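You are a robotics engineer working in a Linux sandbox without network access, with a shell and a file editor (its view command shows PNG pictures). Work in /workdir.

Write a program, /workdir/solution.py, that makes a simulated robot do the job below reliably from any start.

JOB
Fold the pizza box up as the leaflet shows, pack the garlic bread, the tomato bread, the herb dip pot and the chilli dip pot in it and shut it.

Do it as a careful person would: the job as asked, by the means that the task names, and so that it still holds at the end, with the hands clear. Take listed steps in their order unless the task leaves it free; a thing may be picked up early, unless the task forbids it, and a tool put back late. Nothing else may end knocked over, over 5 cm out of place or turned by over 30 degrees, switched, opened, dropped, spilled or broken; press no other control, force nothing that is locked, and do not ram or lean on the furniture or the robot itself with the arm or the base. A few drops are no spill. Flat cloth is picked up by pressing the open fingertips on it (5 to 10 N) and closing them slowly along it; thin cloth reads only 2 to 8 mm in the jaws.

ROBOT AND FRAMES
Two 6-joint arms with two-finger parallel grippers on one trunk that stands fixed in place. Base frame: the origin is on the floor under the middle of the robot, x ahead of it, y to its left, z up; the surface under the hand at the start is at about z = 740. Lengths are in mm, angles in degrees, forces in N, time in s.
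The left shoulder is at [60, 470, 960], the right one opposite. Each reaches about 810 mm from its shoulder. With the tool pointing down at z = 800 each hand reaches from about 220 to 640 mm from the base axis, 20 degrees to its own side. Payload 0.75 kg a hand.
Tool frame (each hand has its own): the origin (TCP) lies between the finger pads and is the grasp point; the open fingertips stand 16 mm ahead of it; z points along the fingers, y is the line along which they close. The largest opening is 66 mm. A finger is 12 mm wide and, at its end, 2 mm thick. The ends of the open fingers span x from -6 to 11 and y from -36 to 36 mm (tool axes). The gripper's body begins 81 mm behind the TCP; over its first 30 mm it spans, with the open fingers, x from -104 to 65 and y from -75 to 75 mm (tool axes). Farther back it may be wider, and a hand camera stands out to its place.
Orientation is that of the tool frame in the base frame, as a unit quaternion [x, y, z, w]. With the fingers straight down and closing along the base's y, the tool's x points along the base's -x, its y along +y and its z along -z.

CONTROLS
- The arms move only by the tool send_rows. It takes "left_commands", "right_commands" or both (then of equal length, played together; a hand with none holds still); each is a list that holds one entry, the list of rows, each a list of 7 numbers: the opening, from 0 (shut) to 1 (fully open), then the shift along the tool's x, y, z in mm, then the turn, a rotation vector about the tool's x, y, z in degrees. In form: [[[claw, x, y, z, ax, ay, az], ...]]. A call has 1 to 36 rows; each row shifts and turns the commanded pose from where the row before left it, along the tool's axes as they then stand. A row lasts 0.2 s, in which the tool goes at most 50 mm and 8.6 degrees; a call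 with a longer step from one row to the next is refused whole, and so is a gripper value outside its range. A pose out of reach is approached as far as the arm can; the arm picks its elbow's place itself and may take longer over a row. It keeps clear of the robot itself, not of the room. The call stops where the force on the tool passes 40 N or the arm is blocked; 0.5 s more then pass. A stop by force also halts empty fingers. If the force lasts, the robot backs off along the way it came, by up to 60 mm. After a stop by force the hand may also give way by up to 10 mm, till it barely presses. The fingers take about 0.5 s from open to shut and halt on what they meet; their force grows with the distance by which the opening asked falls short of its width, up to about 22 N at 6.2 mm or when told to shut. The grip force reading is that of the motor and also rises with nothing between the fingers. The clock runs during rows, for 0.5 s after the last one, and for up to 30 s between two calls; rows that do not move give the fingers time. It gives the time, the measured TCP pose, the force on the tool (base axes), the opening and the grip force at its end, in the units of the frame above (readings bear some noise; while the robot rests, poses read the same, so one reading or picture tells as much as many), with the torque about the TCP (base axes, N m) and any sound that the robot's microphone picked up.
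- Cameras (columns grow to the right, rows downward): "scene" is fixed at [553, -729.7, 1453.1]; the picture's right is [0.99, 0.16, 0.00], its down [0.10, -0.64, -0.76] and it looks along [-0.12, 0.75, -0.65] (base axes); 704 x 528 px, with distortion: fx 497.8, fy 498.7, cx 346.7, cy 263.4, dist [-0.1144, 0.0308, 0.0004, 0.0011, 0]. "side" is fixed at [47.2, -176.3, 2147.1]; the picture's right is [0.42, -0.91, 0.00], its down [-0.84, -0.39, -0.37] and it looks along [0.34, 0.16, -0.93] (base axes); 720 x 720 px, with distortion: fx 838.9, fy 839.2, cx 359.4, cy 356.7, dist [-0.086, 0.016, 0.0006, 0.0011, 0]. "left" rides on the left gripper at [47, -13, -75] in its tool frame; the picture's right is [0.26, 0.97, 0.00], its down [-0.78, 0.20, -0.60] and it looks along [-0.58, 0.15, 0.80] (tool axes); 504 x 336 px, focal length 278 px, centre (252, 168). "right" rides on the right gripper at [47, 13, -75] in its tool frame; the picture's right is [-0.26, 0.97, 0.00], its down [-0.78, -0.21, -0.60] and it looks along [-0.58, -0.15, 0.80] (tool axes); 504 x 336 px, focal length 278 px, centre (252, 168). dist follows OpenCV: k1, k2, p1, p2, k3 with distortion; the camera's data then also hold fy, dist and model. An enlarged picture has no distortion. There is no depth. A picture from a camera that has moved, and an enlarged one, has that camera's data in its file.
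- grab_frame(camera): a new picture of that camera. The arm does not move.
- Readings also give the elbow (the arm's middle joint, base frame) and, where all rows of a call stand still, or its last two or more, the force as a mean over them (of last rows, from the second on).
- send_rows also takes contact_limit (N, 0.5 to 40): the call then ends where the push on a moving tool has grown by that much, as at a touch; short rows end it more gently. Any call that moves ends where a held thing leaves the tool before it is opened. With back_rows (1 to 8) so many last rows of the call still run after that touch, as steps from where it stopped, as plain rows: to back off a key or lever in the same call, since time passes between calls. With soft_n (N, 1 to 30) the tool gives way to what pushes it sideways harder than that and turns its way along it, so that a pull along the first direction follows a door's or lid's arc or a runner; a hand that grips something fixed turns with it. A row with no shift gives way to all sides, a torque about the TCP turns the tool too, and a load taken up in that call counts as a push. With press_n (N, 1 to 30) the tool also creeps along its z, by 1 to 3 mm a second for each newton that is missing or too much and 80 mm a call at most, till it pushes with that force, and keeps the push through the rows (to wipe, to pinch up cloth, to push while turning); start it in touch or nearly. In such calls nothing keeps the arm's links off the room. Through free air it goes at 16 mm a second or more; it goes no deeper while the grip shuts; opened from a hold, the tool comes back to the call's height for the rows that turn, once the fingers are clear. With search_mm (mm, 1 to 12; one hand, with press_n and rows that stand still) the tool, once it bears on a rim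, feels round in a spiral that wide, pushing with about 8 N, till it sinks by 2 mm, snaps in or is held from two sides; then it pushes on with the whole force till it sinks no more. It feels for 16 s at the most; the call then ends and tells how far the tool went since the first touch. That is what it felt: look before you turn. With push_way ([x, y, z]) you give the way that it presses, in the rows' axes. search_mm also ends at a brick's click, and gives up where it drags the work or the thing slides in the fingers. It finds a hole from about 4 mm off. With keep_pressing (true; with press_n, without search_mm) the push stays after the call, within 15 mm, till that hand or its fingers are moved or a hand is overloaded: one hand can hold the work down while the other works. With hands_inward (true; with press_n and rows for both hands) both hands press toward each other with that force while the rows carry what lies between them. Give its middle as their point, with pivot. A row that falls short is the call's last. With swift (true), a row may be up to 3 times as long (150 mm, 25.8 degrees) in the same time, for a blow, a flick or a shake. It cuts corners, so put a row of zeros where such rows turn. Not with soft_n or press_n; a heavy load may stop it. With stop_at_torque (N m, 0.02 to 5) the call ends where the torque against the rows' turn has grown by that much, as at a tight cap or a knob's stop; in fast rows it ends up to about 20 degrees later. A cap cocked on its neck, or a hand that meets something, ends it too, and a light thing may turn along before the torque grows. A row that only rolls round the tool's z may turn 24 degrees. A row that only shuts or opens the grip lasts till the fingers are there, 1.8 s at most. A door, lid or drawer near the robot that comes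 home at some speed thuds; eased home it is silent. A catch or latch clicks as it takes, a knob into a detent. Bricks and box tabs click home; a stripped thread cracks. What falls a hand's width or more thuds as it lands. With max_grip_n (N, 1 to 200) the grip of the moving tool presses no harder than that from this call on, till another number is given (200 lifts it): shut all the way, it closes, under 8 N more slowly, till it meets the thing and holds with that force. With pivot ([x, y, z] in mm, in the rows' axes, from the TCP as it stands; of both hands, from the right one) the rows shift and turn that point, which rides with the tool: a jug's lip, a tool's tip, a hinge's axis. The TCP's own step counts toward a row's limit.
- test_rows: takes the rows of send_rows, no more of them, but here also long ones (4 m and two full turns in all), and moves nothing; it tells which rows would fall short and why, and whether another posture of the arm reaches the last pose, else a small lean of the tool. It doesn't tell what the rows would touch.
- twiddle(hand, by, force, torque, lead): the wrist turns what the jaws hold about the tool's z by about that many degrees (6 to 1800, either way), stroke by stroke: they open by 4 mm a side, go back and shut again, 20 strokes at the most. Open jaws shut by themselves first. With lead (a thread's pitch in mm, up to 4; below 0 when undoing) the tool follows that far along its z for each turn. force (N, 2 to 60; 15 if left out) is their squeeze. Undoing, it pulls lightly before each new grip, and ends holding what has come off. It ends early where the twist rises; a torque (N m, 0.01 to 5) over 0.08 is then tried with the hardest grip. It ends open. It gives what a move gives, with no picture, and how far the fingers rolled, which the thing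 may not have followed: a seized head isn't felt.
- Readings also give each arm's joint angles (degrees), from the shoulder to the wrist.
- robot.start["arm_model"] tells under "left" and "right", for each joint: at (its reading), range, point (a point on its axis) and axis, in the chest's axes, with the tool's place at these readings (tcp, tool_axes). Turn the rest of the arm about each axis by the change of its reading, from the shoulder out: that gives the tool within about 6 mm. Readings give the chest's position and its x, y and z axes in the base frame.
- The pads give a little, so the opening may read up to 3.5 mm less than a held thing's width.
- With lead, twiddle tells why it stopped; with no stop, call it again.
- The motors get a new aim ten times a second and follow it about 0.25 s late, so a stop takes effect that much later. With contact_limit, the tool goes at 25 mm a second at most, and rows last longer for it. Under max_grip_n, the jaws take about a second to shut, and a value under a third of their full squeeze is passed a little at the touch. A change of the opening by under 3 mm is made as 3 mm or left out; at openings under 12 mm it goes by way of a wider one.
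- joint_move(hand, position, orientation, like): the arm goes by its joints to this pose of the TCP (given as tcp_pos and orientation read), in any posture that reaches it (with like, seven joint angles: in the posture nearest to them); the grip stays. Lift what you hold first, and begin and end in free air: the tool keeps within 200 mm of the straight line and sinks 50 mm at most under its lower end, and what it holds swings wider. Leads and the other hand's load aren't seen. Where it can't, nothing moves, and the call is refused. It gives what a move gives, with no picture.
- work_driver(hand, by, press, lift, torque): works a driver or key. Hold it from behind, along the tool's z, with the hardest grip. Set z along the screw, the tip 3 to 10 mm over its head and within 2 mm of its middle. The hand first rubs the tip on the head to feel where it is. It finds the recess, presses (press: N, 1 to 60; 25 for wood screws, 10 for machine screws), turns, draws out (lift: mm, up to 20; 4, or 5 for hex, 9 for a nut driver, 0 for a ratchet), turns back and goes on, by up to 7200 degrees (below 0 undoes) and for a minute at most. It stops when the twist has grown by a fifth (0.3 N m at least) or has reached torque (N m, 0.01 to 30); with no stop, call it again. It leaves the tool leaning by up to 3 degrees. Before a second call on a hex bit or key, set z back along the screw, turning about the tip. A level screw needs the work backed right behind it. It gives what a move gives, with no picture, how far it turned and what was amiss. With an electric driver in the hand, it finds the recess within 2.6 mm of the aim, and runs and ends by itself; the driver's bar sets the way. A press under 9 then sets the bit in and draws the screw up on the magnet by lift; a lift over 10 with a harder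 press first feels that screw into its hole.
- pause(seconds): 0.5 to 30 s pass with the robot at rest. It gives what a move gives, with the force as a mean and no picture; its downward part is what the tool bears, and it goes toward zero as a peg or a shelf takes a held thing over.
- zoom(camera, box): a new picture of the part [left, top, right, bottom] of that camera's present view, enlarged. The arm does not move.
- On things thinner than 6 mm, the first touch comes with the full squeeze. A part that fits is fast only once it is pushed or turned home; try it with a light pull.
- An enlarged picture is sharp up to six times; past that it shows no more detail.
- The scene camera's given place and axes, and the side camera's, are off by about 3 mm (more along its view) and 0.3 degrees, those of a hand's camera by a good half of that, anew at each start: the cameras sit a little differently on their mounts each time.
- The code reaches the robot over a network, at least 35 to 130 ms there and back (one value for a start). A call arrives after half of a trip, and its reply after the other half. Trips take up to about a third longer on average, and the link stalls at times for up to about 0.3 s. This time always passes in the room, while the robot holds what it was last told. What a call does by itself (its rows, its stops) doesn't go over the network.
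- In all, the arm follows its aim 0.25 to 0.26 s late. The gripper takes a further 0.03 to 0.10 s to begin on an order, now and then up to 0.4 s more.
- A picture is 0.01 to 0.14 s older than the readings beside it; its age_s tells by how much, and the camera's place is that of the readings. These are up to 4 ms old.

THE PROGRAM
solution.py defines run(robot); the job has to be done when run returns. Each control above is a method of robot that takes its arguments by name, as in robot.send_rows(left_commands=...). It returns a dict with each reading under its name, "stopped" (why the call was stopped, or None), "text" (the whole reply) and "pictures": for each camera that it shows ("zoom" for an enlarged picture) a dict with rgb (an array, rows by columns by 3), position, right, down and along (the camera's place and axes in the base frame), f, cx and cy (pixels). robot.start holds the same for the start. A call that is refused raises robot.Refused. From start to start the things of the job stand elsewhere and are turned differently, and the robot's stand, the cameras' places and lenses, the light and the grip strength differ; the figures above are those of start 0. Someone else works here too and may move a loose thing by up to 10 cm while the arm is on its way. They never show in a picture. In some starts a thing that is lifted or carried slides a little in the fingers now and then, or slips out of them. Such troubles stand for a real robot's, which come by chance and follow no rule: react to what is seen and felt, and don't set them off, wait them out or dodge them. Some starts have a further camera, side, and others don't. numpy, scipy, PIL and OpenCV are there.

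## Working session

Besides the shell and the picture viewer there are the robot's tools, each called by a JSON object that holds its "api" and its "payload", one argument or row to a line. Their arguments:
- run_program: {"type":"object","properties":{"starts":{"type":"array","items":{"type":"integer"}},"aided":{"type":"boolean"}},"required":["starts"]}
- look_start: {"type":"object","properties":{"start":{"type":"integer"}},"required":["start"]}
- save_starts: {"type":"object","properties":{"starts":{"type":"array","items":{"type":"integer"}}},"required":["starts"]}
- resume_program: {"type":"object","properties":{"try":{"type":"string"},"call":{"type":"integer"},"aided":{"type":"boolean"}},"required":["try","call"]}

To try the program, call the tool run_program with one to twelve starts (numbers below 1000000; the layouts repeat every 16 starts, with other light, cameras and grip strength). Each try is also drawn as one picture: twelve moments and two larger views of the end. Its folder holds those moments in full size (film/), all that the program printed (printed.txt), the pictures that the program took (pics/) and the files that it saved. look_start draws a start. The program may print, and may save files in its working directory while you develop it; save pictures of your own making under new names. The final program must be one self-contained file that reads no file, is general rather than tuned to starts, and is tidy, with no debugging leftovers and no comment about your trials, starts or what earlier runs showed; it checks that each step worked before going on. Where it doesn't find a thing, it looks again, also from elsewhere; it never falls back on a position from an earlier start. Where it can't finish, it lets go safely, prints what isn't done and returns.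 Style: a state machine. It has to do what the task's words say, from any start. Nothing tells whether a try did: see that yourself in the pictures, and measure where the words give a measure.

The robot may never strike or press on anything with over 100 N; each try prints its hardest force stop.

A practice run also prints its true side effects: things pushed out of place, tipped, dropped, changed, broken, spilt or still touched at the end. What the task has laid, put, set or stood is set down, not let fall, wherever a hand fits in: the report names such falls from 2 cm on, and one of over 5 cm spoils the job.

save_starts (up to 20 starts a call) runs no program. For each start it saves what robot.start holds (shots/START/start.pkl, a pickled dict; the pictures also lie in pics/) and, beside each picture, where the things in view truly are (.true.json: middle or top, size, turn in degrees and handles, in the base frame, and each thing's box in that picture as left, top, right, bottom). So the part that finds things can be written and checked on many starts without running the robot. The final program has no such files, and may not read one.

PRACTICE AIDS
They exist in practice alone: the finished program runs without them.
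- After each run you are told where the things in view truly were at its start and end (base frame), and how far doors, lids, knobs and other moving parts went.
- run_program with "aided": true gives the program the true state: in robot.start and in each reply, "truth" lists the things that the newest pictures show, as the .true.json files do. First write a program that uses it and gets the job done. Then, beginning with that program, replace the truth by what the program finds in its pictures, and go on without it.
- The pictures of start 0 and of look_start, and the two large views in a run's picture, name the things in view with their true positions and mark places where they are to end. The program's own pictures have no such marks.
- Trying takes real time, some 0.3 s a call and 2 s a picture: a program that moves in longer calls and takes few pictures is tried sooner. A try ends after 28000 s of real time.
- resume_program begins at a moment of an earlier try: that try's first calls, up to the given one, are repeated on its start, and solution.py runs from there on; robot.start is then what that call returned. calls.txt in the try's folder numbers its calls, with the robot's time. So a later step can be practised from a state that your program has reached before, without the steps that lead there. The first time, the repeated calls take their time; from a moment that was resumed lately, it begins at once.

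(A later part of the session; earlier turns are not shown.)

```bash
cd /workdir && cat src/g_fold.py
```

```text
# ------------------------------------------------------------------- folding

# Where on its crease each panel is worked, and how far it reaches from there.
CREASES = {"near wall": (vec(-91.5, 30, 1.5), 48), "far wall": (vec(91.5, 30, 1.5), 48),
           "near wing": (vec(-87.2, -282, 1.5), 39.8), "far wing": (vec(87.2, -282, 1.5), 39.8),
           "inner wall": (vec(0, 151.3, 1.5), 47.4), "flap": (vec(0, -327.5, 1.5), 38.3)}
LID_EDGES = ("far wing", "near wing", "flap")


def heading(angle, out=Y):
    """The way along a panel that has risen from `out` by an angle, and the way out of its outer face."""
    return out * cos(angle) + Z * sin(angle), out * sin(angle) - Z * cos(angle)


def on_inner_wall(wall, slope, r, off):
    """A point r along the inner wall and `off` outside it, given the slopes of front wall and inner wall."""
    along, outside = heading(slope)
    return vec(0, 96.3, 1.5) + 47.7 * heading(wall)[0] + 7 * heading((wall + slope) / 2)[0] + r * along + off * outside


def on_lid(wall, lid, s, off=0):
    """A point s along the lid and `off` outside it, given the angles of back wall and lid."""
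    along, outside = heading(wall + lid, -Y)
    return vec(0, -96.5, 1.5) + 48 * heading(wall, -Y)[0] + s * along + off * outside


class Folder(Worker):
    """The ways of folding card."""

    def pry(self, arm, name, hold=None):
        """Lifts a flat panel a little: one finger presses behind its crease, the other levers its edge up."""
        (crease, length), out = CREASES[name], PANELS[name][1]

        def lever(R, roll, width):
            T = turn(cross(out, Z), roll)
            return At(crease + (length - 61.5) * out + 1.5 * Z + corner_lift(R) + T @ out * width / 2, T @ R)

        R = self.prepare(on_box(arm, across(out), lambda R: [lever(R, -2.6, OPEN), lever(R, 22, 58), lever(R, 44, 40)]), hold)
        start = lever(R, -4, OPEN)
        self.go(arm, At(start.p + 7 * Z, start.R))
        arm.settle()
        self.unsure[name] = (20, 10)
        with suppress(Stopped):
            self.go(arm, At(start.p + 1.5 * Z, step=4), At(push=-21 * Z))
            for roll in np.arange(-3.4, 0.5, 0.6):
                if arm.read("wrist_torque") @ self.box.B @ cross(out, Z) < -0.3:
                    break
                self.go(arm, lever(R, roll, OPEN))
            self.go(arm, At(push=-21 * Z - 4.5 * out))
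            arm.grip(0, max_grip_n=17)
            DEBUG_W(arm)
            behind, rolls = np.clip(arm.width() - length, 0, 26), np.linspace(3.5, 44.5, 8)
            widths = [behind * cos(roll) + math.sqrt(length**2 - (behind * sin(roll))**2) for roll in rolls]
            arm.gap = min(widths[-1] - 3, widths[0] - 8)
            self.go(arm, *(lever(R, roll, width)._replace(push=-21 * Z - 4.5 * out * (roll < 20))
                           for roll, width in zip(rolls, widths)), At(push=-14 * Z, rows=5))
            DEBUG_W(arm)
        DEBUG_W(arm, True)
        p, R = arm.aimed()
        back = p - 25 * R[:, 2]
        arm.move(At(gap=min(arm.width() + 7, OPEN), push=-4 * Z, rows=4), At(push=NO_PUSH), At(back, rows=3),
                 At(back + 45 * Z, gap=OPEN), max_grip_n=200)

    def bend(self, arm, name, past, seconds, rest, hold=None, deepest=26):
        """Pinches a raised panel, stands it up and rolls it `past` the upright for some seconds."""
        (crease, length), out = CREASES[name], PANELS[name][1]

        def pinched(R, angle, roll=0):
            along, outside = heading(angle, out)
            depth = min(deepest, length * sin(max(self.box[name], 14)) - 4.5)
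            width = (depth * cos(angle) + CARD) / sin(angle)
            T = turn(cross(out, Z), roll)
            p = length * along + 1.5 * outside - out * width / 2 - depth * Z
            return At(crease + T @ p, T @ R, min(width + 22, OPEN))

        def way(R):
            return [pinched(R, max(self.box[name], 14))] + [pinched(R, 90, roll) for roll in (0, past / 2, past)]

        R = self.prepare(on_box(arm, across(out), way), hold)
        self.go(arm, way(R)[0])
        arm.settle(1.5)
        self.unsure[name] = (rest, 14)
        arm.grip(0, max_grip_n=200)
        rising = [pinched(R, angle) for angle in np.linspace(max(self.box[name], 14), 90, 8)[1:]]
        rolling = [pinched(R, 90, roll) for roll in np.linspace(0, past, 2 + past // 7)]
        self.go(arm, *(s._replace(gap=0, push=-3 * Z) for s in rising + rolling))
        DEBUG_W(arm, True)
        if seconds:
            self.rig.wait(seconds)
        self.go(arm, *(s._replace(gap=0) for s in rolling[-2::-1]))
        arm.leave(40)

    def press_over(self, arm, name, end, hold):
        """Presses a panel that stands about half way over on to its parent, so that it rests a little past upright."""
        (crease, length), out = CREASES[name], PANELS[name][1]

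        def pressing(R, angle, share=1.0):
            along, outside = heading(angle, out)
            return At(crease + (length - 9) * along + 2.5 * outside - 25.5 * out, R, 50, -share * max(angle - 80, 0) * 0.16 * outside)

        def behind(R):
            edge = length * cos(min(self.box[name], 80)) + 8
            return At(crease + (edge - 25.5) * out + max((length - 7) * sin(self.box[name]) - 7, 8) * Z, R, 50)

        R = self.prepare(on_box(arm, across(out), lambda R: [behind(R), pressing(R, 90), pressing(R, end)]), hold)
        self.unsure[name] = (0.66 * end - 10, 12)
        self.go(arm, behind(R))
        self.go(arm, *(pressing(R, angle) for angle in np.linspace(80, end, 10)), step=6)
        DEBUG_MISS(self, arm)
        self.rig.wait(8)
        self.go(arm, *(pressing(R, angle, 0.5) for angle in np.linspace(end, 70, 8)[1:]))
        arm.leave()

    def ear_move(self, arm, name):
        """Pinching an ear from above and turning the hand about its crease."""
        out, ahead = SIDES[name.split()[0]] * X, PANELS[name][1]

        def turned(posture, angle, gap=None):
            flip, lean, tilt = posture
            T = turn(cross(out, ahead), angle)
            R = turn(Y, -tilt) @ turn(X, lean) @ T @ axes(flip * ahead)
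            slack, inward = 6 + 30 * abs(R[2, 1]), T @ -out
            p = (91.5 + 28.5 * cos(self.box[PANELS[name][0]])) * out + 93.2 * ahead + 30 * Z + 44 * T @ ahead + inward * (slack - 3) / 4 + 16 * R[:, 2]
            return At(p, R, gap or slack, inward * angle / 100)

        options = [(0.6 * abs(lean) + tilt, (flip, lean * -arm.side, tilt))
                   for flip in (1, -1) for lean in (0, 8, 16, 24, 30, -10) for tilt in (0, 8)]
        return on_box(arm, options, lambda posture: [turned(posture, min(self.box[name], 0), 30)] + [
            turned(posture, angle) for angle in (30, 60, 90, 120, 152)]), turned

    def turn_ear(self, arm, name, hold):
        move, turned = self.ear_move(arm, name)
        posture = self.prepare(move, hold, inset=72)
        start, wall = min(self.box[name], 90), PANELS[name][0]
        self.go(arm, turned(posture, start, 30)._replace(push=NO_PUSH))
        arm.settle(1.5)
        self.unsure.update({name: (88, 20), wall: (self.box[wall] - 3, 6)})
        self.go(arm, turned(posture, start)._replace(rows=2), *(turned(posture, a) for a in np.linspace(start, 152, 16)[1:]))
        self.rig.wait(7)
        self.go(arm, *(turned(posture, angle) for angle in np.linspace(152, 90, 5)[1:]))
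        arm.leave(24)

    def lift_front(self):
        """Pinches the inner wall's edge and draws the front wall up by it."""
        arm = self.left

        def pinched(R, wall, slope, width):
            depth = on_inner_wall(*first(), 47.7, 1.5)[2] - 8
            return At(on_inner_wall(wall, slope, 47.7, 1.5) - Y * width / 2 - min(depth, 14) * Z, R, 0)

        def first():
            wall = self.box["front wall"]
            return wall, max(wall + self.box["wall top"] + self.box["inner wall"], 14)

        def way(R):
            wall, slope = first()
            width = (min(on_inner_wall(wall, slope, 47.7, 1.5)[2] - 8, 14) * cos(slope) + CARD) / sin(slope)
            return [pinched(R, wall, slope, width)._replace(gap=min(width + 20, OPEN))] + [
                pinched(R, *stage) for stage in ((20, 45, 10), (45, 70, 6), (70, 90, 3), (88, 105, 3)) if stage[0] > wall]

        R = self.prepare(on_box(arm, across(Y), way), "floor from behind", 80, self.locking_moves())
        self.go(arm, way(R)[0])
        arm.settle(1.5)
        self.unsure.update({"front wall": (50, 15), "wall top": (9, 3), "inner wall": (15, 8)})
        arm.grip(0, max_grip_n=200)
        self.go(arm, *way(R)[1:], step=6)
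        DEBUG_W(arm, True)
        self.rig.wait(5)
        self.go(arm, pinched(R, 65, 80, 3), step=8)
        arm.leave(OPEN, 40)

    def locking_moves(self):
        """The left hand squeezing the double wall, and the right one lying across its top."""
        def lying(posture):
            lean, spin = posture
            R = turn(Z, spin) @ axes(Y, -lean * Y)
            return [At(vec(-55, 102, 58) + away, R, 0) for away in (vec(0, -100, 62), 14 * Z, 0)]

        return [on_box(self.left, [(0, axes(X)), (5, axes(-X))], lambda R: [At(vec(0, 150, 90), R), At(vec(0, 90, 16), R)]),
                on_box(self.right, [(abs(lean - 72) / 2 - spin / 3, (lean, spin)) for lean in (72, 67)
                                    for spin in (0, -12, -24)], lying, TOUCHING)]

    def roll_front(self):
        """Rolls the inner wall over the ears into the box and leaves the double wall squeezed."""
        arm, (squeezing, lying) = self.left, self.locking_moves()

        def pushing(R, wall, slope, gap=None, force=0, tilt=15, clear=0):
            if slope <= 105:
                tip = on_inner_wall(wall, slope, 47.7, 1.5) + vec(0, 9 + clear, -12)
            else:
                slack = 4 * max(sin(slope), 0) + 3 * np.clip((230 - slope) / 40, 0, 1)
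                tip = on_inner_wall(wall, slope, 38, 2.5) + (slack + clear) * Y
            gap = gap or min(OPEN, (101 - tip[1]) / cos(tilt))
            return At(tip + heading(-tilt)[0] * gap / 2, turn(X, -tilt) @ R, gap, -force * heading(slope)[1])

        def way(R):
            wall = self.box["front wall"]
            slope = min(wall + self.box["wall top"] + self.box["inner wall"], 180)
            stages = [(65, 85, 50, 1), (75, 105, 50, 1), (84, 120, 60, 2), (87, 135, 66, 2), (88, 150, 66, 2),
                      (88, 165, 66, 3), (88, 180, 66, 4), (88, 195, 56, 4), (88, 210, None, 5), (88, 225, None, 5, 8),
                      (89, 240, None, 5, 0)]
            return [pushing(R, wall, slope, 50 if slope < 105 else OPEN, clear=clear) for clear in (10, 0)] + [
                pushing(R, *stage) for stage in stages if stage[1] > slope + 3]

        R = self.prepare(on_box(arm, squeezing.options, way, TOUCHING), "floor from behind", 80, [lying], 50)
        self.unsure.update({"front wall": (80, 15), "wall top": (50, 25), "inner wall": (50, 25)})
        self.go(arm, way(R)[0])
        self.go(arm, *way(R)[1:], step=6)
        DEBUG_TELL(self, "rolled", arm)
        self.squeeze_front(R)

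    def squeeze_front(self, R):
        """Squeezes the double wall. The hand rolls meanwhile, which lifts the tabs over the floor to their slots."""
        arm = self.left

        def squeezing(tilt, width, rows=4):
            return At(vec(0, 98, 49) + turn(X, tilt) @ vec(0, -width / 2, -30), turn(X, tilt) @ R, 0, 3 * Y, rows=rows)

        for _ in range(3):
            gap = arm.width() + 12
            tip = vec(0, ((arm.pose()[0] - self.box.origin) @ self.box.V) - arm.width() / 2 + 2, 16)
            self.go(arm, At(tip + heading(14)[0] * gap / 2, turn(X, 14) @ R, gap, 4 * Y, rows=4))
            self.go(arm, squeezing(14, 26, 5), At(rows=2), squeezing(9, 19), squeezing(4, 14), squeezing(0, 11),
                    squeezing(-5, 9), At(rows=2), squeezing(0, 9)._replace(push=NO_PUSH), At(rows=2))
            DEBUG_TELL(self, "squeezed", arm)
            if 4 < arm.width() < 11:
                return
        raise Trouble("the inner wall has not gone in")

    def press_tabs_home(self):
        """With the double wall in the left hand, the right one presses on its top. Tells whether the tabs clicked."""
        left, right, lying = self.left, self.right, self.locking_moves()[1]
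        clicks = self.rig.clicks
        left.grip(0, 3, max_grip_n=12)
        self.release()
        far, near, down = lying.way(self.posture_for(lying), self.box)
        right.move(At(right.aimed()[0] - 80 * self.box.V + 30 * Z))
        self.swing(right, far)
        right.move(near)
        right.settle()
        right.move(down._replace(step=3), At(push=-16 * Z, rows=4))
        for force in (24, 32):
            if right.read("contact_force")[2] < 29:
                right.move(At(push=-force * Z, rows=3), At(rows=2))
        DEBUG_TELL(self, 'pressed', right)
        left.grip(0, 3, max_grip_n=200)
        left.grip(14, 4)
        DEBUG_TELL(self, 'opened', right)
        right.move(At(push=NO_PUSH), near, far)
        left.leave(50)
        self.unsure.update({"front wall": (88, 4), "wall top": (80, 6), "inner wall": (100, 20)})
        return self.rig.clicks > clicks

    def press_down(self, spot, out, gap, force, seconds, inset=80):
        """Presses on a place of the box with the tips of the left hand."""
        arm = self.left
        R = self.prepare(on_box(arm, across(out, (0, 8, 16)), lambda R: [At(spot + corner_lift(R), R, gap)]), inset=inset)
        self.go(arm, At(spot + corner_lift(R) + 12 * Z), At(spot + corner_lift(R), step=4), At(push=-force * Z, rows=3))
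        DEBUG_MISS(self, arm)
        self.rig.wait(seconds)
        arm.leave()

    def lift_lid(self):
        """Takes the flap, draws back wall and lid upright, and lays them back for the work on wings and flap."""
        arm = self.right

        def holding(R, wall, lid, pull=0):
            return At(on_lid(wall, lid, 183) + 28 * heading(60, -Y)[0], turn(X, 30) @ R, 0, pull * heading(wall + lid, -Y)[0])

        def way(R):
            edge = on_lid(0, 0, 183) + 38.3 * heading(max(self.box["flap"], 16), -Y)[0]
            return [At(edge + vec(0, 7, -8), turn(X, 20) @ R, 28)] + [
                holding(R, *stage) for stage in ((0, 0), (20, 3, 2), (40, 5, 5), (62, 8, 9), (82, 10, 12))]

        R = self.prepare(on_box(arm, across(Y, (0, 8, 16)), way, TOUCHING), "floor from the front")
        stations = way(R)
        self.go(arm, stations[0])
        arm.settle(1.5)
        self.unsure.update({"flap": (20, 15)})
        arm.grip(0, max_grip_n=200)
        self.go(arm, stations[1], step=6)
        self.pinch(arm, "the flap")
        self.unsure.update({"back wall": (20, 20), "lid": (0, 10)})
        self.go(arm, *stations[2:], step=12)
        DEBUG_SNAP(self, "lid up")
        self.pinch(arm, "the flap")
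        self.go(arm, *(holding(R, *stage) for stage in ((62, 8, 4), (40, 5, 3), (20, 3, 3), (0, 0, 3))), step=12)
        arm.move(At(push=-5 * Z))
        self.unsure = {"flap": (25, 15)}
        self.hold("lid")
        arm.leave(30)

    def prop_lid(self):
        """Lifts the lid by its near wing, so that it stays far enough off the table for a hand to get under it."""
        arm = self.right

        def holding(R, wall, lid, pull=0):
            return At(on_lid(wall, lid, 105, -20) - 83 * X, turn(X, 18 - 0.5 * (wall + lid)) @ turn(Y, 8) @ R, 0,
                      pull * heading(wall + lid, -Y)[0])

        def way(R):
            wall = self.box["back wall"]
            return [holding(R, wall, self.box["lid"])._replace(gap=30)] + [
                holding(R, *stage) for stage in ((22, 3, 3), (42, 5, 7), (66, 6, 10)) if stage[0] > wall]

        R = self.prepare(on_box(arm, across(X, (0,)), way, TOUCHING), "floor from the front")
        self.go(arm, way(R)[0])
        self.pinch(arm, "the wing")
        self.unsure.update({"back wall": (20, 12), "lid": (0, 6), **{name: (self.box[name], 12) for name in LID_EDGES}})
        self.go(arm, *way(R)[1:], step=10)
        DEBUG_SNAP(self, "propping")
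        self.rig.wait(8)
        self.go(arm, holding(R, 48, 4, 3), holding(R, 32, 1), step=10)
        DEBUG_SNAP(self, "lowered")
        arm.leave(30)

    def closing_moves(self):
        """The right hand pushing the lid up and over from below, and the left one keeping the box in place."""
        def pushing(wall, lid, s, lean, gap, force=0):
            return At(on_lid(wall, lid, s, 2.5) - heading(lean)[0] * gap / 2, turn(X, lean) @ axes(X), gap, force * Y)

        def under(_):
            wall = min(self.box["back wall"] + self.box["lid"], 40)
            stages = [(18, 1, 165, 64, 0), (28, 4, 165, 68, 0), (45, 10, 150, 70, 0), (58, 15, 115, 72, 20),
                      (68, 17, 80, 72, 50, 1), (78, 18, 60, 72, 66, 3), (90, 18, 57, 72, 66, 5)]
            first = pushing(max(wall - 5, 4), 0, 168, np.interp(wall, [9, 18], [50, 66]), 0)
            return [At(first.p + vec(0, -50, 60), turn(X, 50) @ axes(X), 0), At(first.p + vec(0, -38, 3), first.R, 0),
                    first] + [pushing(*stage) for stage in stages if stage[0] > wall]

        def over(_):
            return [pushing(*stage) for stage in ((90, 38, 54, 62, 66, 6), (90, 55, 52, 50, 66, 6), (90, 66, 54, 42, 66, 3))]

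        def stopping(R):
            return [At(vec(0, 93, 27), R, 28)] + [
                At(vec(0, 98.5, z) + heading(180 - lean)[0] * gap / 2, turn(X, -lean) @ R, gap, -force * Y)
                for lean, gap, z, force in ((0, 26, 32, 3), (20, 40, 34, 5), (40, 50, 36, 5), (60, 40, 36, 5), (60, 28, 36, 5))]

        return (on_box(self.left, across(Y, (0,)), stopping, TOUCHING),
                on_box(self.right, [(0, None)], under, TOUCHING), on_box(self.right, [(0, None)], over, TOUCHING))

    def bring_lid_over(self):
        """Pushes the back wall up and the lid over till its wings have entered the box."""
        left, right, (stopping, under, over) = self.left, self.right, self.closing_moves()
        R = self.prepare(stopping, inset=100, also=(under, over))
        pinching, *stop = stopping.way(R, self.box)
        left.move(pinching)
        self.pinch(left, "the front wall", 5)
        left.move(At(push=-6 * Z))
        high, low, *rising = under.way(None, self.box)
        self.swing(right, high, 130)
        right.move(low)
        self.unsure.update({"back wall": (50, 25), "lid": (20, 20)})
        right.move(*rising, step=8)
        DEBUG_SNAP(self, "wall up")
        left.move(stop[0]._replace(rows=4), *stop[1:])
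        for station in over.way(None, self.box):
            self.rig.play({right: right.line([station], 8), left: left.line([At(push=-station.push)])})
        away = At(stop[-1].p + 36 * self.box.V + 10 * Z, push=NO_PUSH)
        self.rig.play({right: right.line([At(push=NO_PUSH)]), left: left.line([away])})
        DEBUG_SNAP(self, "ajar")
        self.box = self.box.folded({"back wall": 89, "lid": 62})
        self.unsure.update({"back wall": (89, 3), "lid": (62, 10)})

    def press_lid_shut(self):
        """Presses the lid down from above, so that its flap goes in behind the front wall."""
        arm = self.left

        def way(R):
            wall, lid = self.box["back wall"], self.box["lid"]
            slopes = np.linspace(wall + lid - 6, 180, 8)
            return [At(on_lid(wall, slope - wall, 150, 2) + corner_lift(R), R, 0, -np.interp(slope, [160, 180], [1, 5]) * Z)
                    for slope in slopes]

        options = [(cost + abs(lean - 15) / 3, turn(X, -lean) @ R) for cost, R in across(Y, (0, 8)) for lean in (5, 15, 25)]
        R = self.hover(on_box(arm, options, way, TOUCHING), 40)
        self.unsure.update({"back wall": (88, 4), "lid": (88, 15)})
        self.go(arm, *way(R), step=5)
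        DEBUG_MISS(self, arm)
        DEBUG_SNAP(self, "pressed")
        arm.move(At(push=-10 * Z, rows=3))
        DEBUG_MISS(self, arm)
        self.rig.wait(8)
        if np.abs(self.right.aim - self.home_joints(self.right)).max() > 0.05:
            self.right.move(At(self.right.aimed()[0] + self.box.B @ vec(0, -40, 40), push=NO_PUSH))
        arm.move(At(push=NO_PUSH, rows=3), At(arm.aimed()[0] + 90 * Z), step=8)
```

```bash
cd /workdir && cat src/m_job.py src/d_room.py
```

```text
# ------------------------------------------------------------------- the job

# The hand's turn about the vertical, its pitch and roll, and the camera's distance from the blank.
CALIBRATION_VIEWS = [(-135, 30, 0, 330), (-95, 15, 25, 290), (-60, 25, -15, 340), (-10, 0, 0, 280),
                     (0, 25, 20, 330), (50, 15, -25, 280), (95, 25, 10, 340), (135, 35, -10, 300)]
WALLS = ("near wall", "far wall")
EARS = ("near front ear", "far front ear", "near back ear", "far back ear")
# The states in their order, each with what it achieves and how often it may be entered.
STATES = {"survey": ("finding the blank", 4), "find_things": ("finding the breads and pots", 3),
          "raise_walls": ("raising the side walls", 32), "fold_ears": ("folding the ears in", 10),
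          "raise_front": ("raising the front wall", 16), "lock_front": ("locking the inner wall", 5),
          "raise_lid": ("raising back wall and lid", 12), "fold_wings": ("folding wings and flap", 36),
          "pack": ("packing", 14), "shut": ("shutting the lid", 6), "check": ("the last check", 4)}


class Job(Folder):
    """The states. Each makes one move, sees how it went and returns the next state."""

    def __init__(self, robot):
        super().__init__(robot)
        self.views = []
        self.packed = {}
        self.carrying = None
        self.tries = Counter()

    def calibration_shots(self, arm):
        shots, obstacles = [], (None, self.other_balls(arm))
        for spin, pitch, roll, distance in CALIBRATION_VIEWS:
            R = turn(Z, (spin - 42) * arm.side) @ axes(X) @ turn(Y, pitch) @ turn(X, roll * arm.side)
            sight = R @ unit(vec(-0.45, 0.15 * arm.side, 0.8))
            p = self.box.P(0, 70 if arm is self.left else -170, 0) - distance * sight + R @ vec(-47, 0, 91)
            p = vec(min(p[0], 520), p[1], max(p[2], TABLE + 110))
            for _ in range(20):
                q = arm.solve(p, R)
                if q is not None and q[2] > 0.6 and self.clearance(arm, q, OPEN, obstacles) > 15:
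                    self.swing(arm, At(p, R, OPEN))
                    shots.append(arm.shot())
                    break
                p = p + 20 * unit(vec(330, 200 * arm.side, TABLE + 220) - p)
        self.park(arm)
        return shots

    def survey(self):
        """Finds the blank, and learns from pictures of it where the hands truly are."""
        for arm in self.rig.arms:
            arm.resync()
        self.rig.play({arm: arm.sweep(arm.aim, self.home_joints(arm), OPEN) for arm in self.rig.arms})
        views = [self.scene_view()]
        for arm in self.rig.arms:
            self.face(arm, vec(430, 60 + 60 * arm.side, TABLE), -arm.side * Y, 420)
            views.append(arm.view())
            views[-1].doubt = vec(20, 20, 10)
            self.park(arm)
        self.box = search_blank(views)
        seen = track(views[:1], self.box, 15, {})
        if seen.count > 100:
            self.box = seen.box
        DEBUG_SURVEY(self, seen)
        self.views = []
        for arm in self.rig.arms:
            shots = self.calibration_shots(arm)
            if arm.calibrate(shots, self.box) < 5:
                raise Trouble(f"the pictures of the {arm.name} hand do not agree on the blank")
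            self.views += [arm.in_room(*shot) for shot in shots]
        x = fit_camera(views[0], self.box, self.box.origin, (10, 6, 4, 3), (6, 0.5))[0]
        self.scene = self.scene.moved(x, self.box.origin)
        self.views.append(views[0].moved(x, self.box.origin))
        before = self.box
        self.inspect(self.left, 15)
        if np.abs(self.box.points() - before.points()).max() > 5:
            raise Trouble("the blank has been moved")
        return "find_things"

    def find_things(self):
        """Looks over both ends of the table for the breads, the pots and what stands in the way."""
        for arm, y in ((self.left, 420), (self.right, -270)):
            for x, spin in ((400, 70), (520, 0), (560, -50)):
                self.face(arm, vec(x, y, TABLE), turn(Z, spin * arm.side) @ X, 380)
                self.views.append(arm.view())
            self.park(arm)
        found = []
        for pair in (("garlic bread", "tomato bread"), ("herb dip pot", "chilli dip pot")):
            for name in pair:
                found.append(max((search_thing(self.views, self.box, name, vec(500, y), 330, found) for y in (330, -160)),
                                 key=lambda thing: thing.score))
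            found[-2:] = [thing._replace(name=name) for name, thing in
                          zip(pair, sorted(found[-2:], key=lambda thing: redness(self.views, thing)))]
        self.room.things = {thing.name: thing for thing in found if thing.score > 0.5}
        for view in self.views:
            self.room.carve(view, self.box)
        self.room.build()
        DEBUG_ROOM(self, found)
        if len(self.room.things) < len(THINGS):
            raise Trouble("not all breads and pots are to be seen")
        self.views = []
        return "raise_walls"

    def raise_walls(self):
        """Leaflet, step 2. The walls give way as the ears are folded, and are then set upright again."""
        eared = self.box[EARS[-1]] > 45
        name = next((name for name in WALLS if self.box[name] < 86 - 2 * self.tries[name, eared]), None)
        if name is None:
            return "raise_front" if eared else "fold_ears"
        if self.box[name] < 15:
            self.pry(self.left, name)
        elif self.box[name] < 42:
            self.bend(self.left, name, 15 if self.box[name] < 30 else 30, 2, 55)
        elif eared:
            self.tries[name, eared] += 1
            self.bend(self.left, name, 12, 4, 88)
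        else:
            self.press_over(self.left, name, 152 + 6 * self.tries[name, eared], "floor from behind")
            self.unsure.update({ear: (-14, 8) for ear in EARS if PANELS[ear][0] == name})
            self.tries[name, eared] += 1
        self.inspect(self.left, 25)
        return "raise_walls"

    def fold_ears(self):
        """Leaflet, step 3."""
        name = next((name for name in EARS if self.box[name] < 62), None)
        if name is None:
            return "raise_walls"
        try:
            self.arrange([self.ear_move(self.left, name)[0]], 72, "lid's end")
            arm, hold = self.left, "lid's end"
        except NoRoom:
            arm, hold = self.right, "front"
        self.turn_ear(arm, name, hold)
        self.inspect(arm, 10, (0, -20, 10))
        return "fold_ears"

    def raise_front(self):
        """Leaflet, step 4."""
        if self.box["front wall"] > 32:
            return "lock_front"
        if self.box["front wall"] + self.box["wall top"] + self.box["inner wall"] < 11:
            self.pry(self.left, "inner wall")
            self.unsure.update({"inner wall": (13, 10), "wall top": (5, 2)})
        else:
            self.lift_front()
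        self.inspect(self.left)
        return "raise_front"

    def lock_front(self):
        """Leaflet, step 5."""
        if min(self.box["near wall"], self.box["far wall"]) < 76:
            return "raise_walls"
        self.roll_front()
        clicked = self.press_tabs_home()
        self.inspect(self.left)
        self.locked = clicked or self.box["front wall"] + self.box["wall top"] + self.box["inner wall"] > 255
        if not self.locked:
            raise Trouble("the tabs have not clicked home")
        self.press_down(vec(0, 93, 51), X, 30, 16, 2)
        self.box = self.box.folded({"front wall": 89, "wall top": 88, "inner wall": 93})
        return "raise_lid"

    def raise_lid(self):
        """Leaflet, step 6."""
        if self.box["flap"] < 15:
            self.pry(self.right, "flap", "floor from the front")
            self.inspect(self.right)
            return "raise_lid"
        self.lift_lid()
        self.inspect(self.right, 15)
        return "fold_wings"

    def fold_wings(self):
        """Leaflet, step 7."""
        name = next((name for name in LID_EDGES if self.box[name] < 89), None)
        if name is None:
            self.release()
            self.park(self.left)
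            self.inspect(self.right, 15)
            if self.box["back wall"] + self.box["lid"] > 10:
                return "pack"
            self.prop_lid()
        elif self.box[name] < 15:
            self.pry(self.right, name, "lid")
        elif self.box[name] < 45:
            self.bend(self.right, name, 30, 0, 58, "lid", 22)
        else:
            self.press_over(self.right, name, 160 if self.box[name] < 75 else 168, "lid")
        self.inspect(self.right)
        return "fold_wings"

    def packing_move(self, arm, name):
        """Taking a thing from where it was last seen and setting it in its place."""
        thing, slot = self.room.things[name], vec(*THINGS[name][1], CARD + 0.5)

        def way(posture, box):
            yaw, lean, s = posture
            now = self.room.things[name]
            along = turn(Z, yaw + (now.yaw if now.is_bread else 0)) @ X
            pick, put = (At(p + 5 * Z + corner_lift(R) + 8 * R[:, 2] * [1, 1, 0], R, gap) for p, R, gap in (
                (now.p + self.floor_under(now, box) * Z, axes(along, lean * along), OPEN),
                (box.P(*slot), box.B @ axes(s * Y, lean * s * Y), 60)))
            return [put, put._replace(p=put.p + 70 * Z), pick, pick._replace(p=pick.p + 70 * Z)]

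        return Move(arm, [(0.5 * abs(lean), (yaw, lean, s)) for yaw in ((0, 180) if thing.is_bread else range(0, 360, 30))
                          for lean in (0, 10, -10, 18, -18, 26, -26, 34, -34, 42, -42) for s in (1, -1)], way, 4, name)

    @staticmethod
    def floor_under(thing, box):
        return CARD if np.abs((thing.p - box.origin) @ box.B).max() < 90 else 0

    def find_thing(self, arm, name, reach):
        """Looks for a thing near where it was, from where the hand now is. Tells whether it was seen."""
        others = [thing for thing in {**self.room.things, **self.packed}.values() if thing.name != name]
        before = self.room.things[name]
        seen = search_thing([arm.view()], self.box, name, before.p, reach, others)
        DEBUG_THING(self, seen)
        if seen.score > 0.45:
            self.room.things[name] = seen._replace(yaw=before.yaw + (seen.yaw - before.yaw + 90) % 180 - 90)
        return seen.score > 0.45

    def pack(self):
        """Sets the next thing in the box."""
        name = next((name for name in THINGS if name not in self.packed), None)
        if name is None:
            return "shut"
        arm = self.left if self.room.things[name].is_bread else self.right
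        self.release()
        self.park(self.other(arm))
        thing = self.room.things[name]
        self.face(arm, thing.p, unit((thing.p - arm.shoulder) * [1, 1, 0]), 300)
        if not self.find_thing(arm, name, 130):
            raise Trouble(f"the {name} is not where it was")
        move = self.packing_move(arm, name)
        self.arrange([move], 95)
        self.park(self.other(arm))
        posture = self.posture_for(move)
        before = self.room.things[name]
        self.swing(arm, move.way(posture, self.box)[3])
        if not self.find_thing(arm, name, 30) or np.linalg.norm(self.room.things[name].p - before.p) > 20:
            return "pack"
        put, over_put, pick, over_pick = move.way(posture, self.box)
        arm.move(pick._replace(p=pick.p + 24 * Z))
        arm.settle()
        arm.move(pick, step=6)
        arm.grip(0, 3, max_grip_n=4 if thing.is_bread else 12)
        width = arm.width()
        DEBUG_W(arm, True)
        if not 34 < width < 58:
            raise Trouble(f"the fingers have missed the {name}")
        arm.move(At(pick.p + 30 * Z), step=10, max_grip_n=5.5 if thing.is_bread else 14)
        self.carrying = self.room.things.pop(name)
        try:
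            self.swing(arm, over_put._replace(gap=0), 75)
            arm.move(At(put.p + 15 * Z), step=12)
            arm.settle()
            arm.move(At(put.p), step=4)
        finally:
            self.room.things[name] = self.carrying._replace(x=arm.pose()[0][0], y=arm.pose()[0][1], yaw=self.box.yaw + 90)
        DEBUG_W(arm, True)
        arm.grip(width + 10, 3)
        arm.move(At(over_put.p), max_grip_n=200)
        self.face(arm, self.box.P(*THINGS[name][1], 20), -arm.side * self.box.V, 260)
        self.look(arm, 10)
        if self.find_thing(arm, name, 30):
            self.packed[name] = self.room.things.pop(name)
        return "pack"

    def shut(self):
        """Leaflet, step 8."""
        if self.box["back wall"] + self.box["lid"] < 120:
            self.bring_lid_over()
        self.press_lid_shut()
        self.park(self.right)
        self.inspect(self.left, 20)
        return "check" if self.box["back wall"] + self.box["lid"] > 174 else "shut"

    def check(self):
        """Draws the hands clear."""
        self.park(self.left)
        self.park(self.right)
        return "done"

    def recover(self):
        self.back_off()
        if self.room.edge is not None:
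            self.find_box_again()


def run(robot):
    job, state, entered = Job(robot), "survey", Counter()
    state = DEBUG_START(job)
    while state != "done":
        entered[state] += 1
        if entered[state] > STATES[state][1]:
            print("Not done:", ", ".join(STATES[name][0] for name in list(STATES)[list(STATES).index(state):]))
            return
        DEBUG_STATE(job, state)
        try:
            state = getattr(job, state)()
        except (Trouble, robot.Refused) as trouble:
            print(f"While {STATES[state][0]}: {trouble}")
            DEBUG_TROUBLE(job)
            try:
                job.recover()
            except (Trouble, robot.Refused) as trouble:
                print(f"While drawing back: {trouble}")
    print("The box is folded, packed and shut.")
# ------------------------------------------------------ the things to be packed

# Length, width and height, and the place in the box.
THINGS = {"garlic bread": (vec(89, 48, 20), (35, 28)), "tomato bread": (vec(89, 48, 20), (-35, 28)),
          "herb dip pot": (vec(53, 53, 22), (35, -49)), "chilli dip pot": (vec(53, 53, 22), (-35, -49))}


class Thing(namedtuple("Thing", "name x y yaw score")):
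    """A bread or a pot where it was seen. A bread's length lies along `yaw`."""

    @property
    def is_bread(self):
        return "bread" in self.name

    @property
    def p(self):
        return vec(self.x, self.y, TABLE)

    def ring(self, z, scale=1.0):
        a = np.linspace(0, 2 * math.pi, 28, endpoint=False)
        round_ = np.column_stack([np.cos(a), np.sin(a), 0 * a])
        shape = np.sign(round_) * np.abs(round_)**(0.75 if self.is_bread else 1) * THINGS[self.name][0] / 2
        return self.p + z * Z + scale * shape @ rz(math.radians(self.yaw)).T


def strange(view, box):
    """Up to 1 where a picture shows something that is neither table nor card, -1 on those, 0 on the robot."""
    chroma = np.log((view.smooth[..., ::2] + 8) / (view.smooth[..., 1:2] + 8))
    coloured = np.maximum(view.card, (chroma < -0.12).all(-1))
    pale = np.clip((view.smooth.min(-1) - 130) / 60, 0, 1)
    result = np.maximum(coloured, 0.7 * pale) * (1 - view.table) - view.table
    on_box = cv2.dilate(view.mask(box.polygons()), np.ones((5, 5))) > 0
    if (on_box & (view.card > 0.5)).sum() > 200:
        plain = on_box & (view.card > 0.5)
        off = chroma - np.median(chroma[plain], 0)
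        deeper, other = off @ [0.8, -0.6], off @ [0.6, 0.8]
        lit = view.light > np.median(view.light[plain]) - 0.25
        odd = np.maximum(np.maximum(np.abs(other) / 0.09, -deeper / 0.18), deeper / np.where(lit, 0.16, 0.4))
        result = np.where(on_box, np.clip(3 * (odd - 1), -1, 1) * (1 - view.table) * (1 - view.hidden), result)
    return result.astype(np.float32)


def search_thing(views, box, name, around, reach, taken):
    """The best match for a thing's shape within `reach` of a place, other than the things `taken`."""
    mm, n = 3.0, int(reach / 3) + 24
    corner, shape = around[:2] - n * mm, (2 * n + 1, 2 * n + 1)
    maps = [strange(view, box) for view in views]
    tops = np.array([view.from_above(m, corner, shape, mm, TABLE + 20) for view, m in zip(views, maps)])
    evidence = (tops.sum(0) / np.maximum(np.abs(tops).sum(0), 0.7)).astype(np.float32)
    places = corner + mm * np.indices(shape).transpose(1, 2, 0)
    allowed = np.linalg.norm(places - around[:2], axis=-1) <= reach
    for other in taken:
        allowed &= np.linalg.norm(places - other.p[:2], axis=-1) > 42
    best = Thing(name, *around[:2], 0, -1)
    for yaw in range(0, 180, 10) if best.is_bread else [0]:
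        inner = np.zeros((47, 47), np.uint8)
        cv2.fillPoly(inner, [np.round(Thing(name, 0, 0, yaw, 0).ring(0)[:, 1::-1] / mm + 23).astype(np.int32)], 1)
        rim = cv2.dilate(inner, cv2.getStructuringElement(cv2.MORPH_ELLIPSE, (11, 11))) - inner
        kernel = (inner / inner.sum() - rim / rim.sum()).astype(np.float32) / 2
        score = np.where(allowed, cv2.filter2D(evidence, -1, kernel, borderType=cv2.BORDER_CONSTANT), -1)
        at = np.unravel_index(np.argmax(score), shape)
        if score[at] > best.score:
            best = Thing(name, *places[at], yaw, score[at])

    def covered(x):
        thing, total = best._replace(x=x[0], y=x[1], yaw=x[2]), 0
        body = np.r_[thing.ring(THINGS[name][0][2], 0.97), thing.ring(2, 0.97 if thing.is_bread else 0.82)]
        for view, m in zip(views, maps):
            if view.depth(body).min() > 20:
                mask = np.zeros(m.shape, np.uint8)
                cv2.fillConvexPoly(mask, cv2.convexHull(((view.project(body) - 0.5) * 16).astype(np.int32)), 1, shift=4)
                total += m[mask > 0].sum()
        return total - 0.5 * ((x - best[1:4])**2).sum()

    return Thing(name, *climb(covered, vec(*best[1:4]), [X, Y, 2 * Z][:2 + best.is_bread], 4, 0.5), best.score)


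def redness(views, thing):
    """How much more red than green the top of a thing looks."""
    values = []
    for view in views:
        q = view.project(np.concatenate([thing.ring(20, scale) for scale in (0.3, 0.55, 0.8)]))
        red, green = (sample(view.smooth[..., c], q) + 8 for c in (0, 1))
        values += np.log(red / green)[(sample(view.hidden, q, 0, 1) == 0) & (sample(view.table, q) < 0.5)].tolist()
    return np.mean(values) if values else 0.0


# ------------------------------------------------------------------ the room

class Room:
    """What stands in the hands' way. A place is free once the table has been seen through it."""

    CORNER, SHAPE, CELL = vec(100, -700, TABLE), (80, 140, 42), 10.0

    def __init__(self):
        self.x, self.y, self.z = self.CORNER[:, None, None, None] + self.CELL * np.indices(self.SHAPE)
        self.free = np.zeros(self.SHAPE, bool)
        self.blue = np.zeros(self.SHAPE[:2], bool)
        self.things = {}
        self.edge = None
        self.set_solid((self.x > 590 + 0.35 * (self.z - TABLE)) | (self.y < -340))

    def set_solid(self, solid):
        """Only at the back of the table does anything stand as high as the hands travel."""
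        solid = solid & ((self.z < TABLE + 160) | (self.x > 570))
        robot = (self.x < 185) & (self.z < 905)
        outside, inside = (distance_transform_edt(part) * self.CELL for part in (~(solid | robot), solid | robot))
        self.distance = np.where(outside > 0, outside - self.CELL / 2, self.CELL / 2 - inside)

    def carve(self, view, box):
        through = cv2.erode(np.maximum(view.table, view.card * view.mask(box.polygons())), np.ones((3, 3)))
        self.blue |= view.from_above(view.table, self.CORNER, self.SHAPE[:2], self.CELL, TABLE) > 0.9
        for k, z in enumerate(self.z[0, 0]):
            if z < view.p[2] - 30:
                self.free[..., k] |= view.from_above(through, self.CORNER, self.SHAPE[:2], self.CELL, z) > 0.9

    def build(self):
        """What is not free and stands on the table is solid. It may lean away from the robot."""
        rows = self.blue.sum(0) > 8
        self.edge = np.percentile(self.x[self.blue.argmax(0), 0, 0][rows], 25) - self.CELL / 2
        floor = ~self.free[..., 0] & (self.x[..., 0] > self.edge + 25)
        for thing in self.things.values():
            floor &= np.hypot(self.x[..., 0] - thing.x, self.y[..., 0] - thing.y) > THINGS[thing.name][0][0] / 2 + 28
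        solid = np.zeros(self.SHAPE, bool)
        solid[..., 0] = cv2.morphologyEx(floor.astype(np.uint8), cv2.MORPH_OPEN, np.ones((3, 3)))
        for k in range(1, self.SHAPE[2]):
            solid[..., k] = ~self.free[..., k] & (solid[..., k - 1] | np.roll(solid[..., k - 1], k % 2, 0))
        self.set_solid(solid)

    def clearance(self, P, radii=0.0, but=None):
        """The least distance of some balls from what stands in the room, but for one of the things."""
        least = (map_coordinates(self.distance, ((P - self.CORNER) / self.CELL).T, order=1, mode="nearest") - radii).min()
        for thing in self.things.values():
            if thing.name != but and np.abs(P - thing.p).max(1).min() < 130:
                least = min(least, (cdist(P, thing.ring(12, 0.8)).min(1) - radii).min() - 8)
        return least
```

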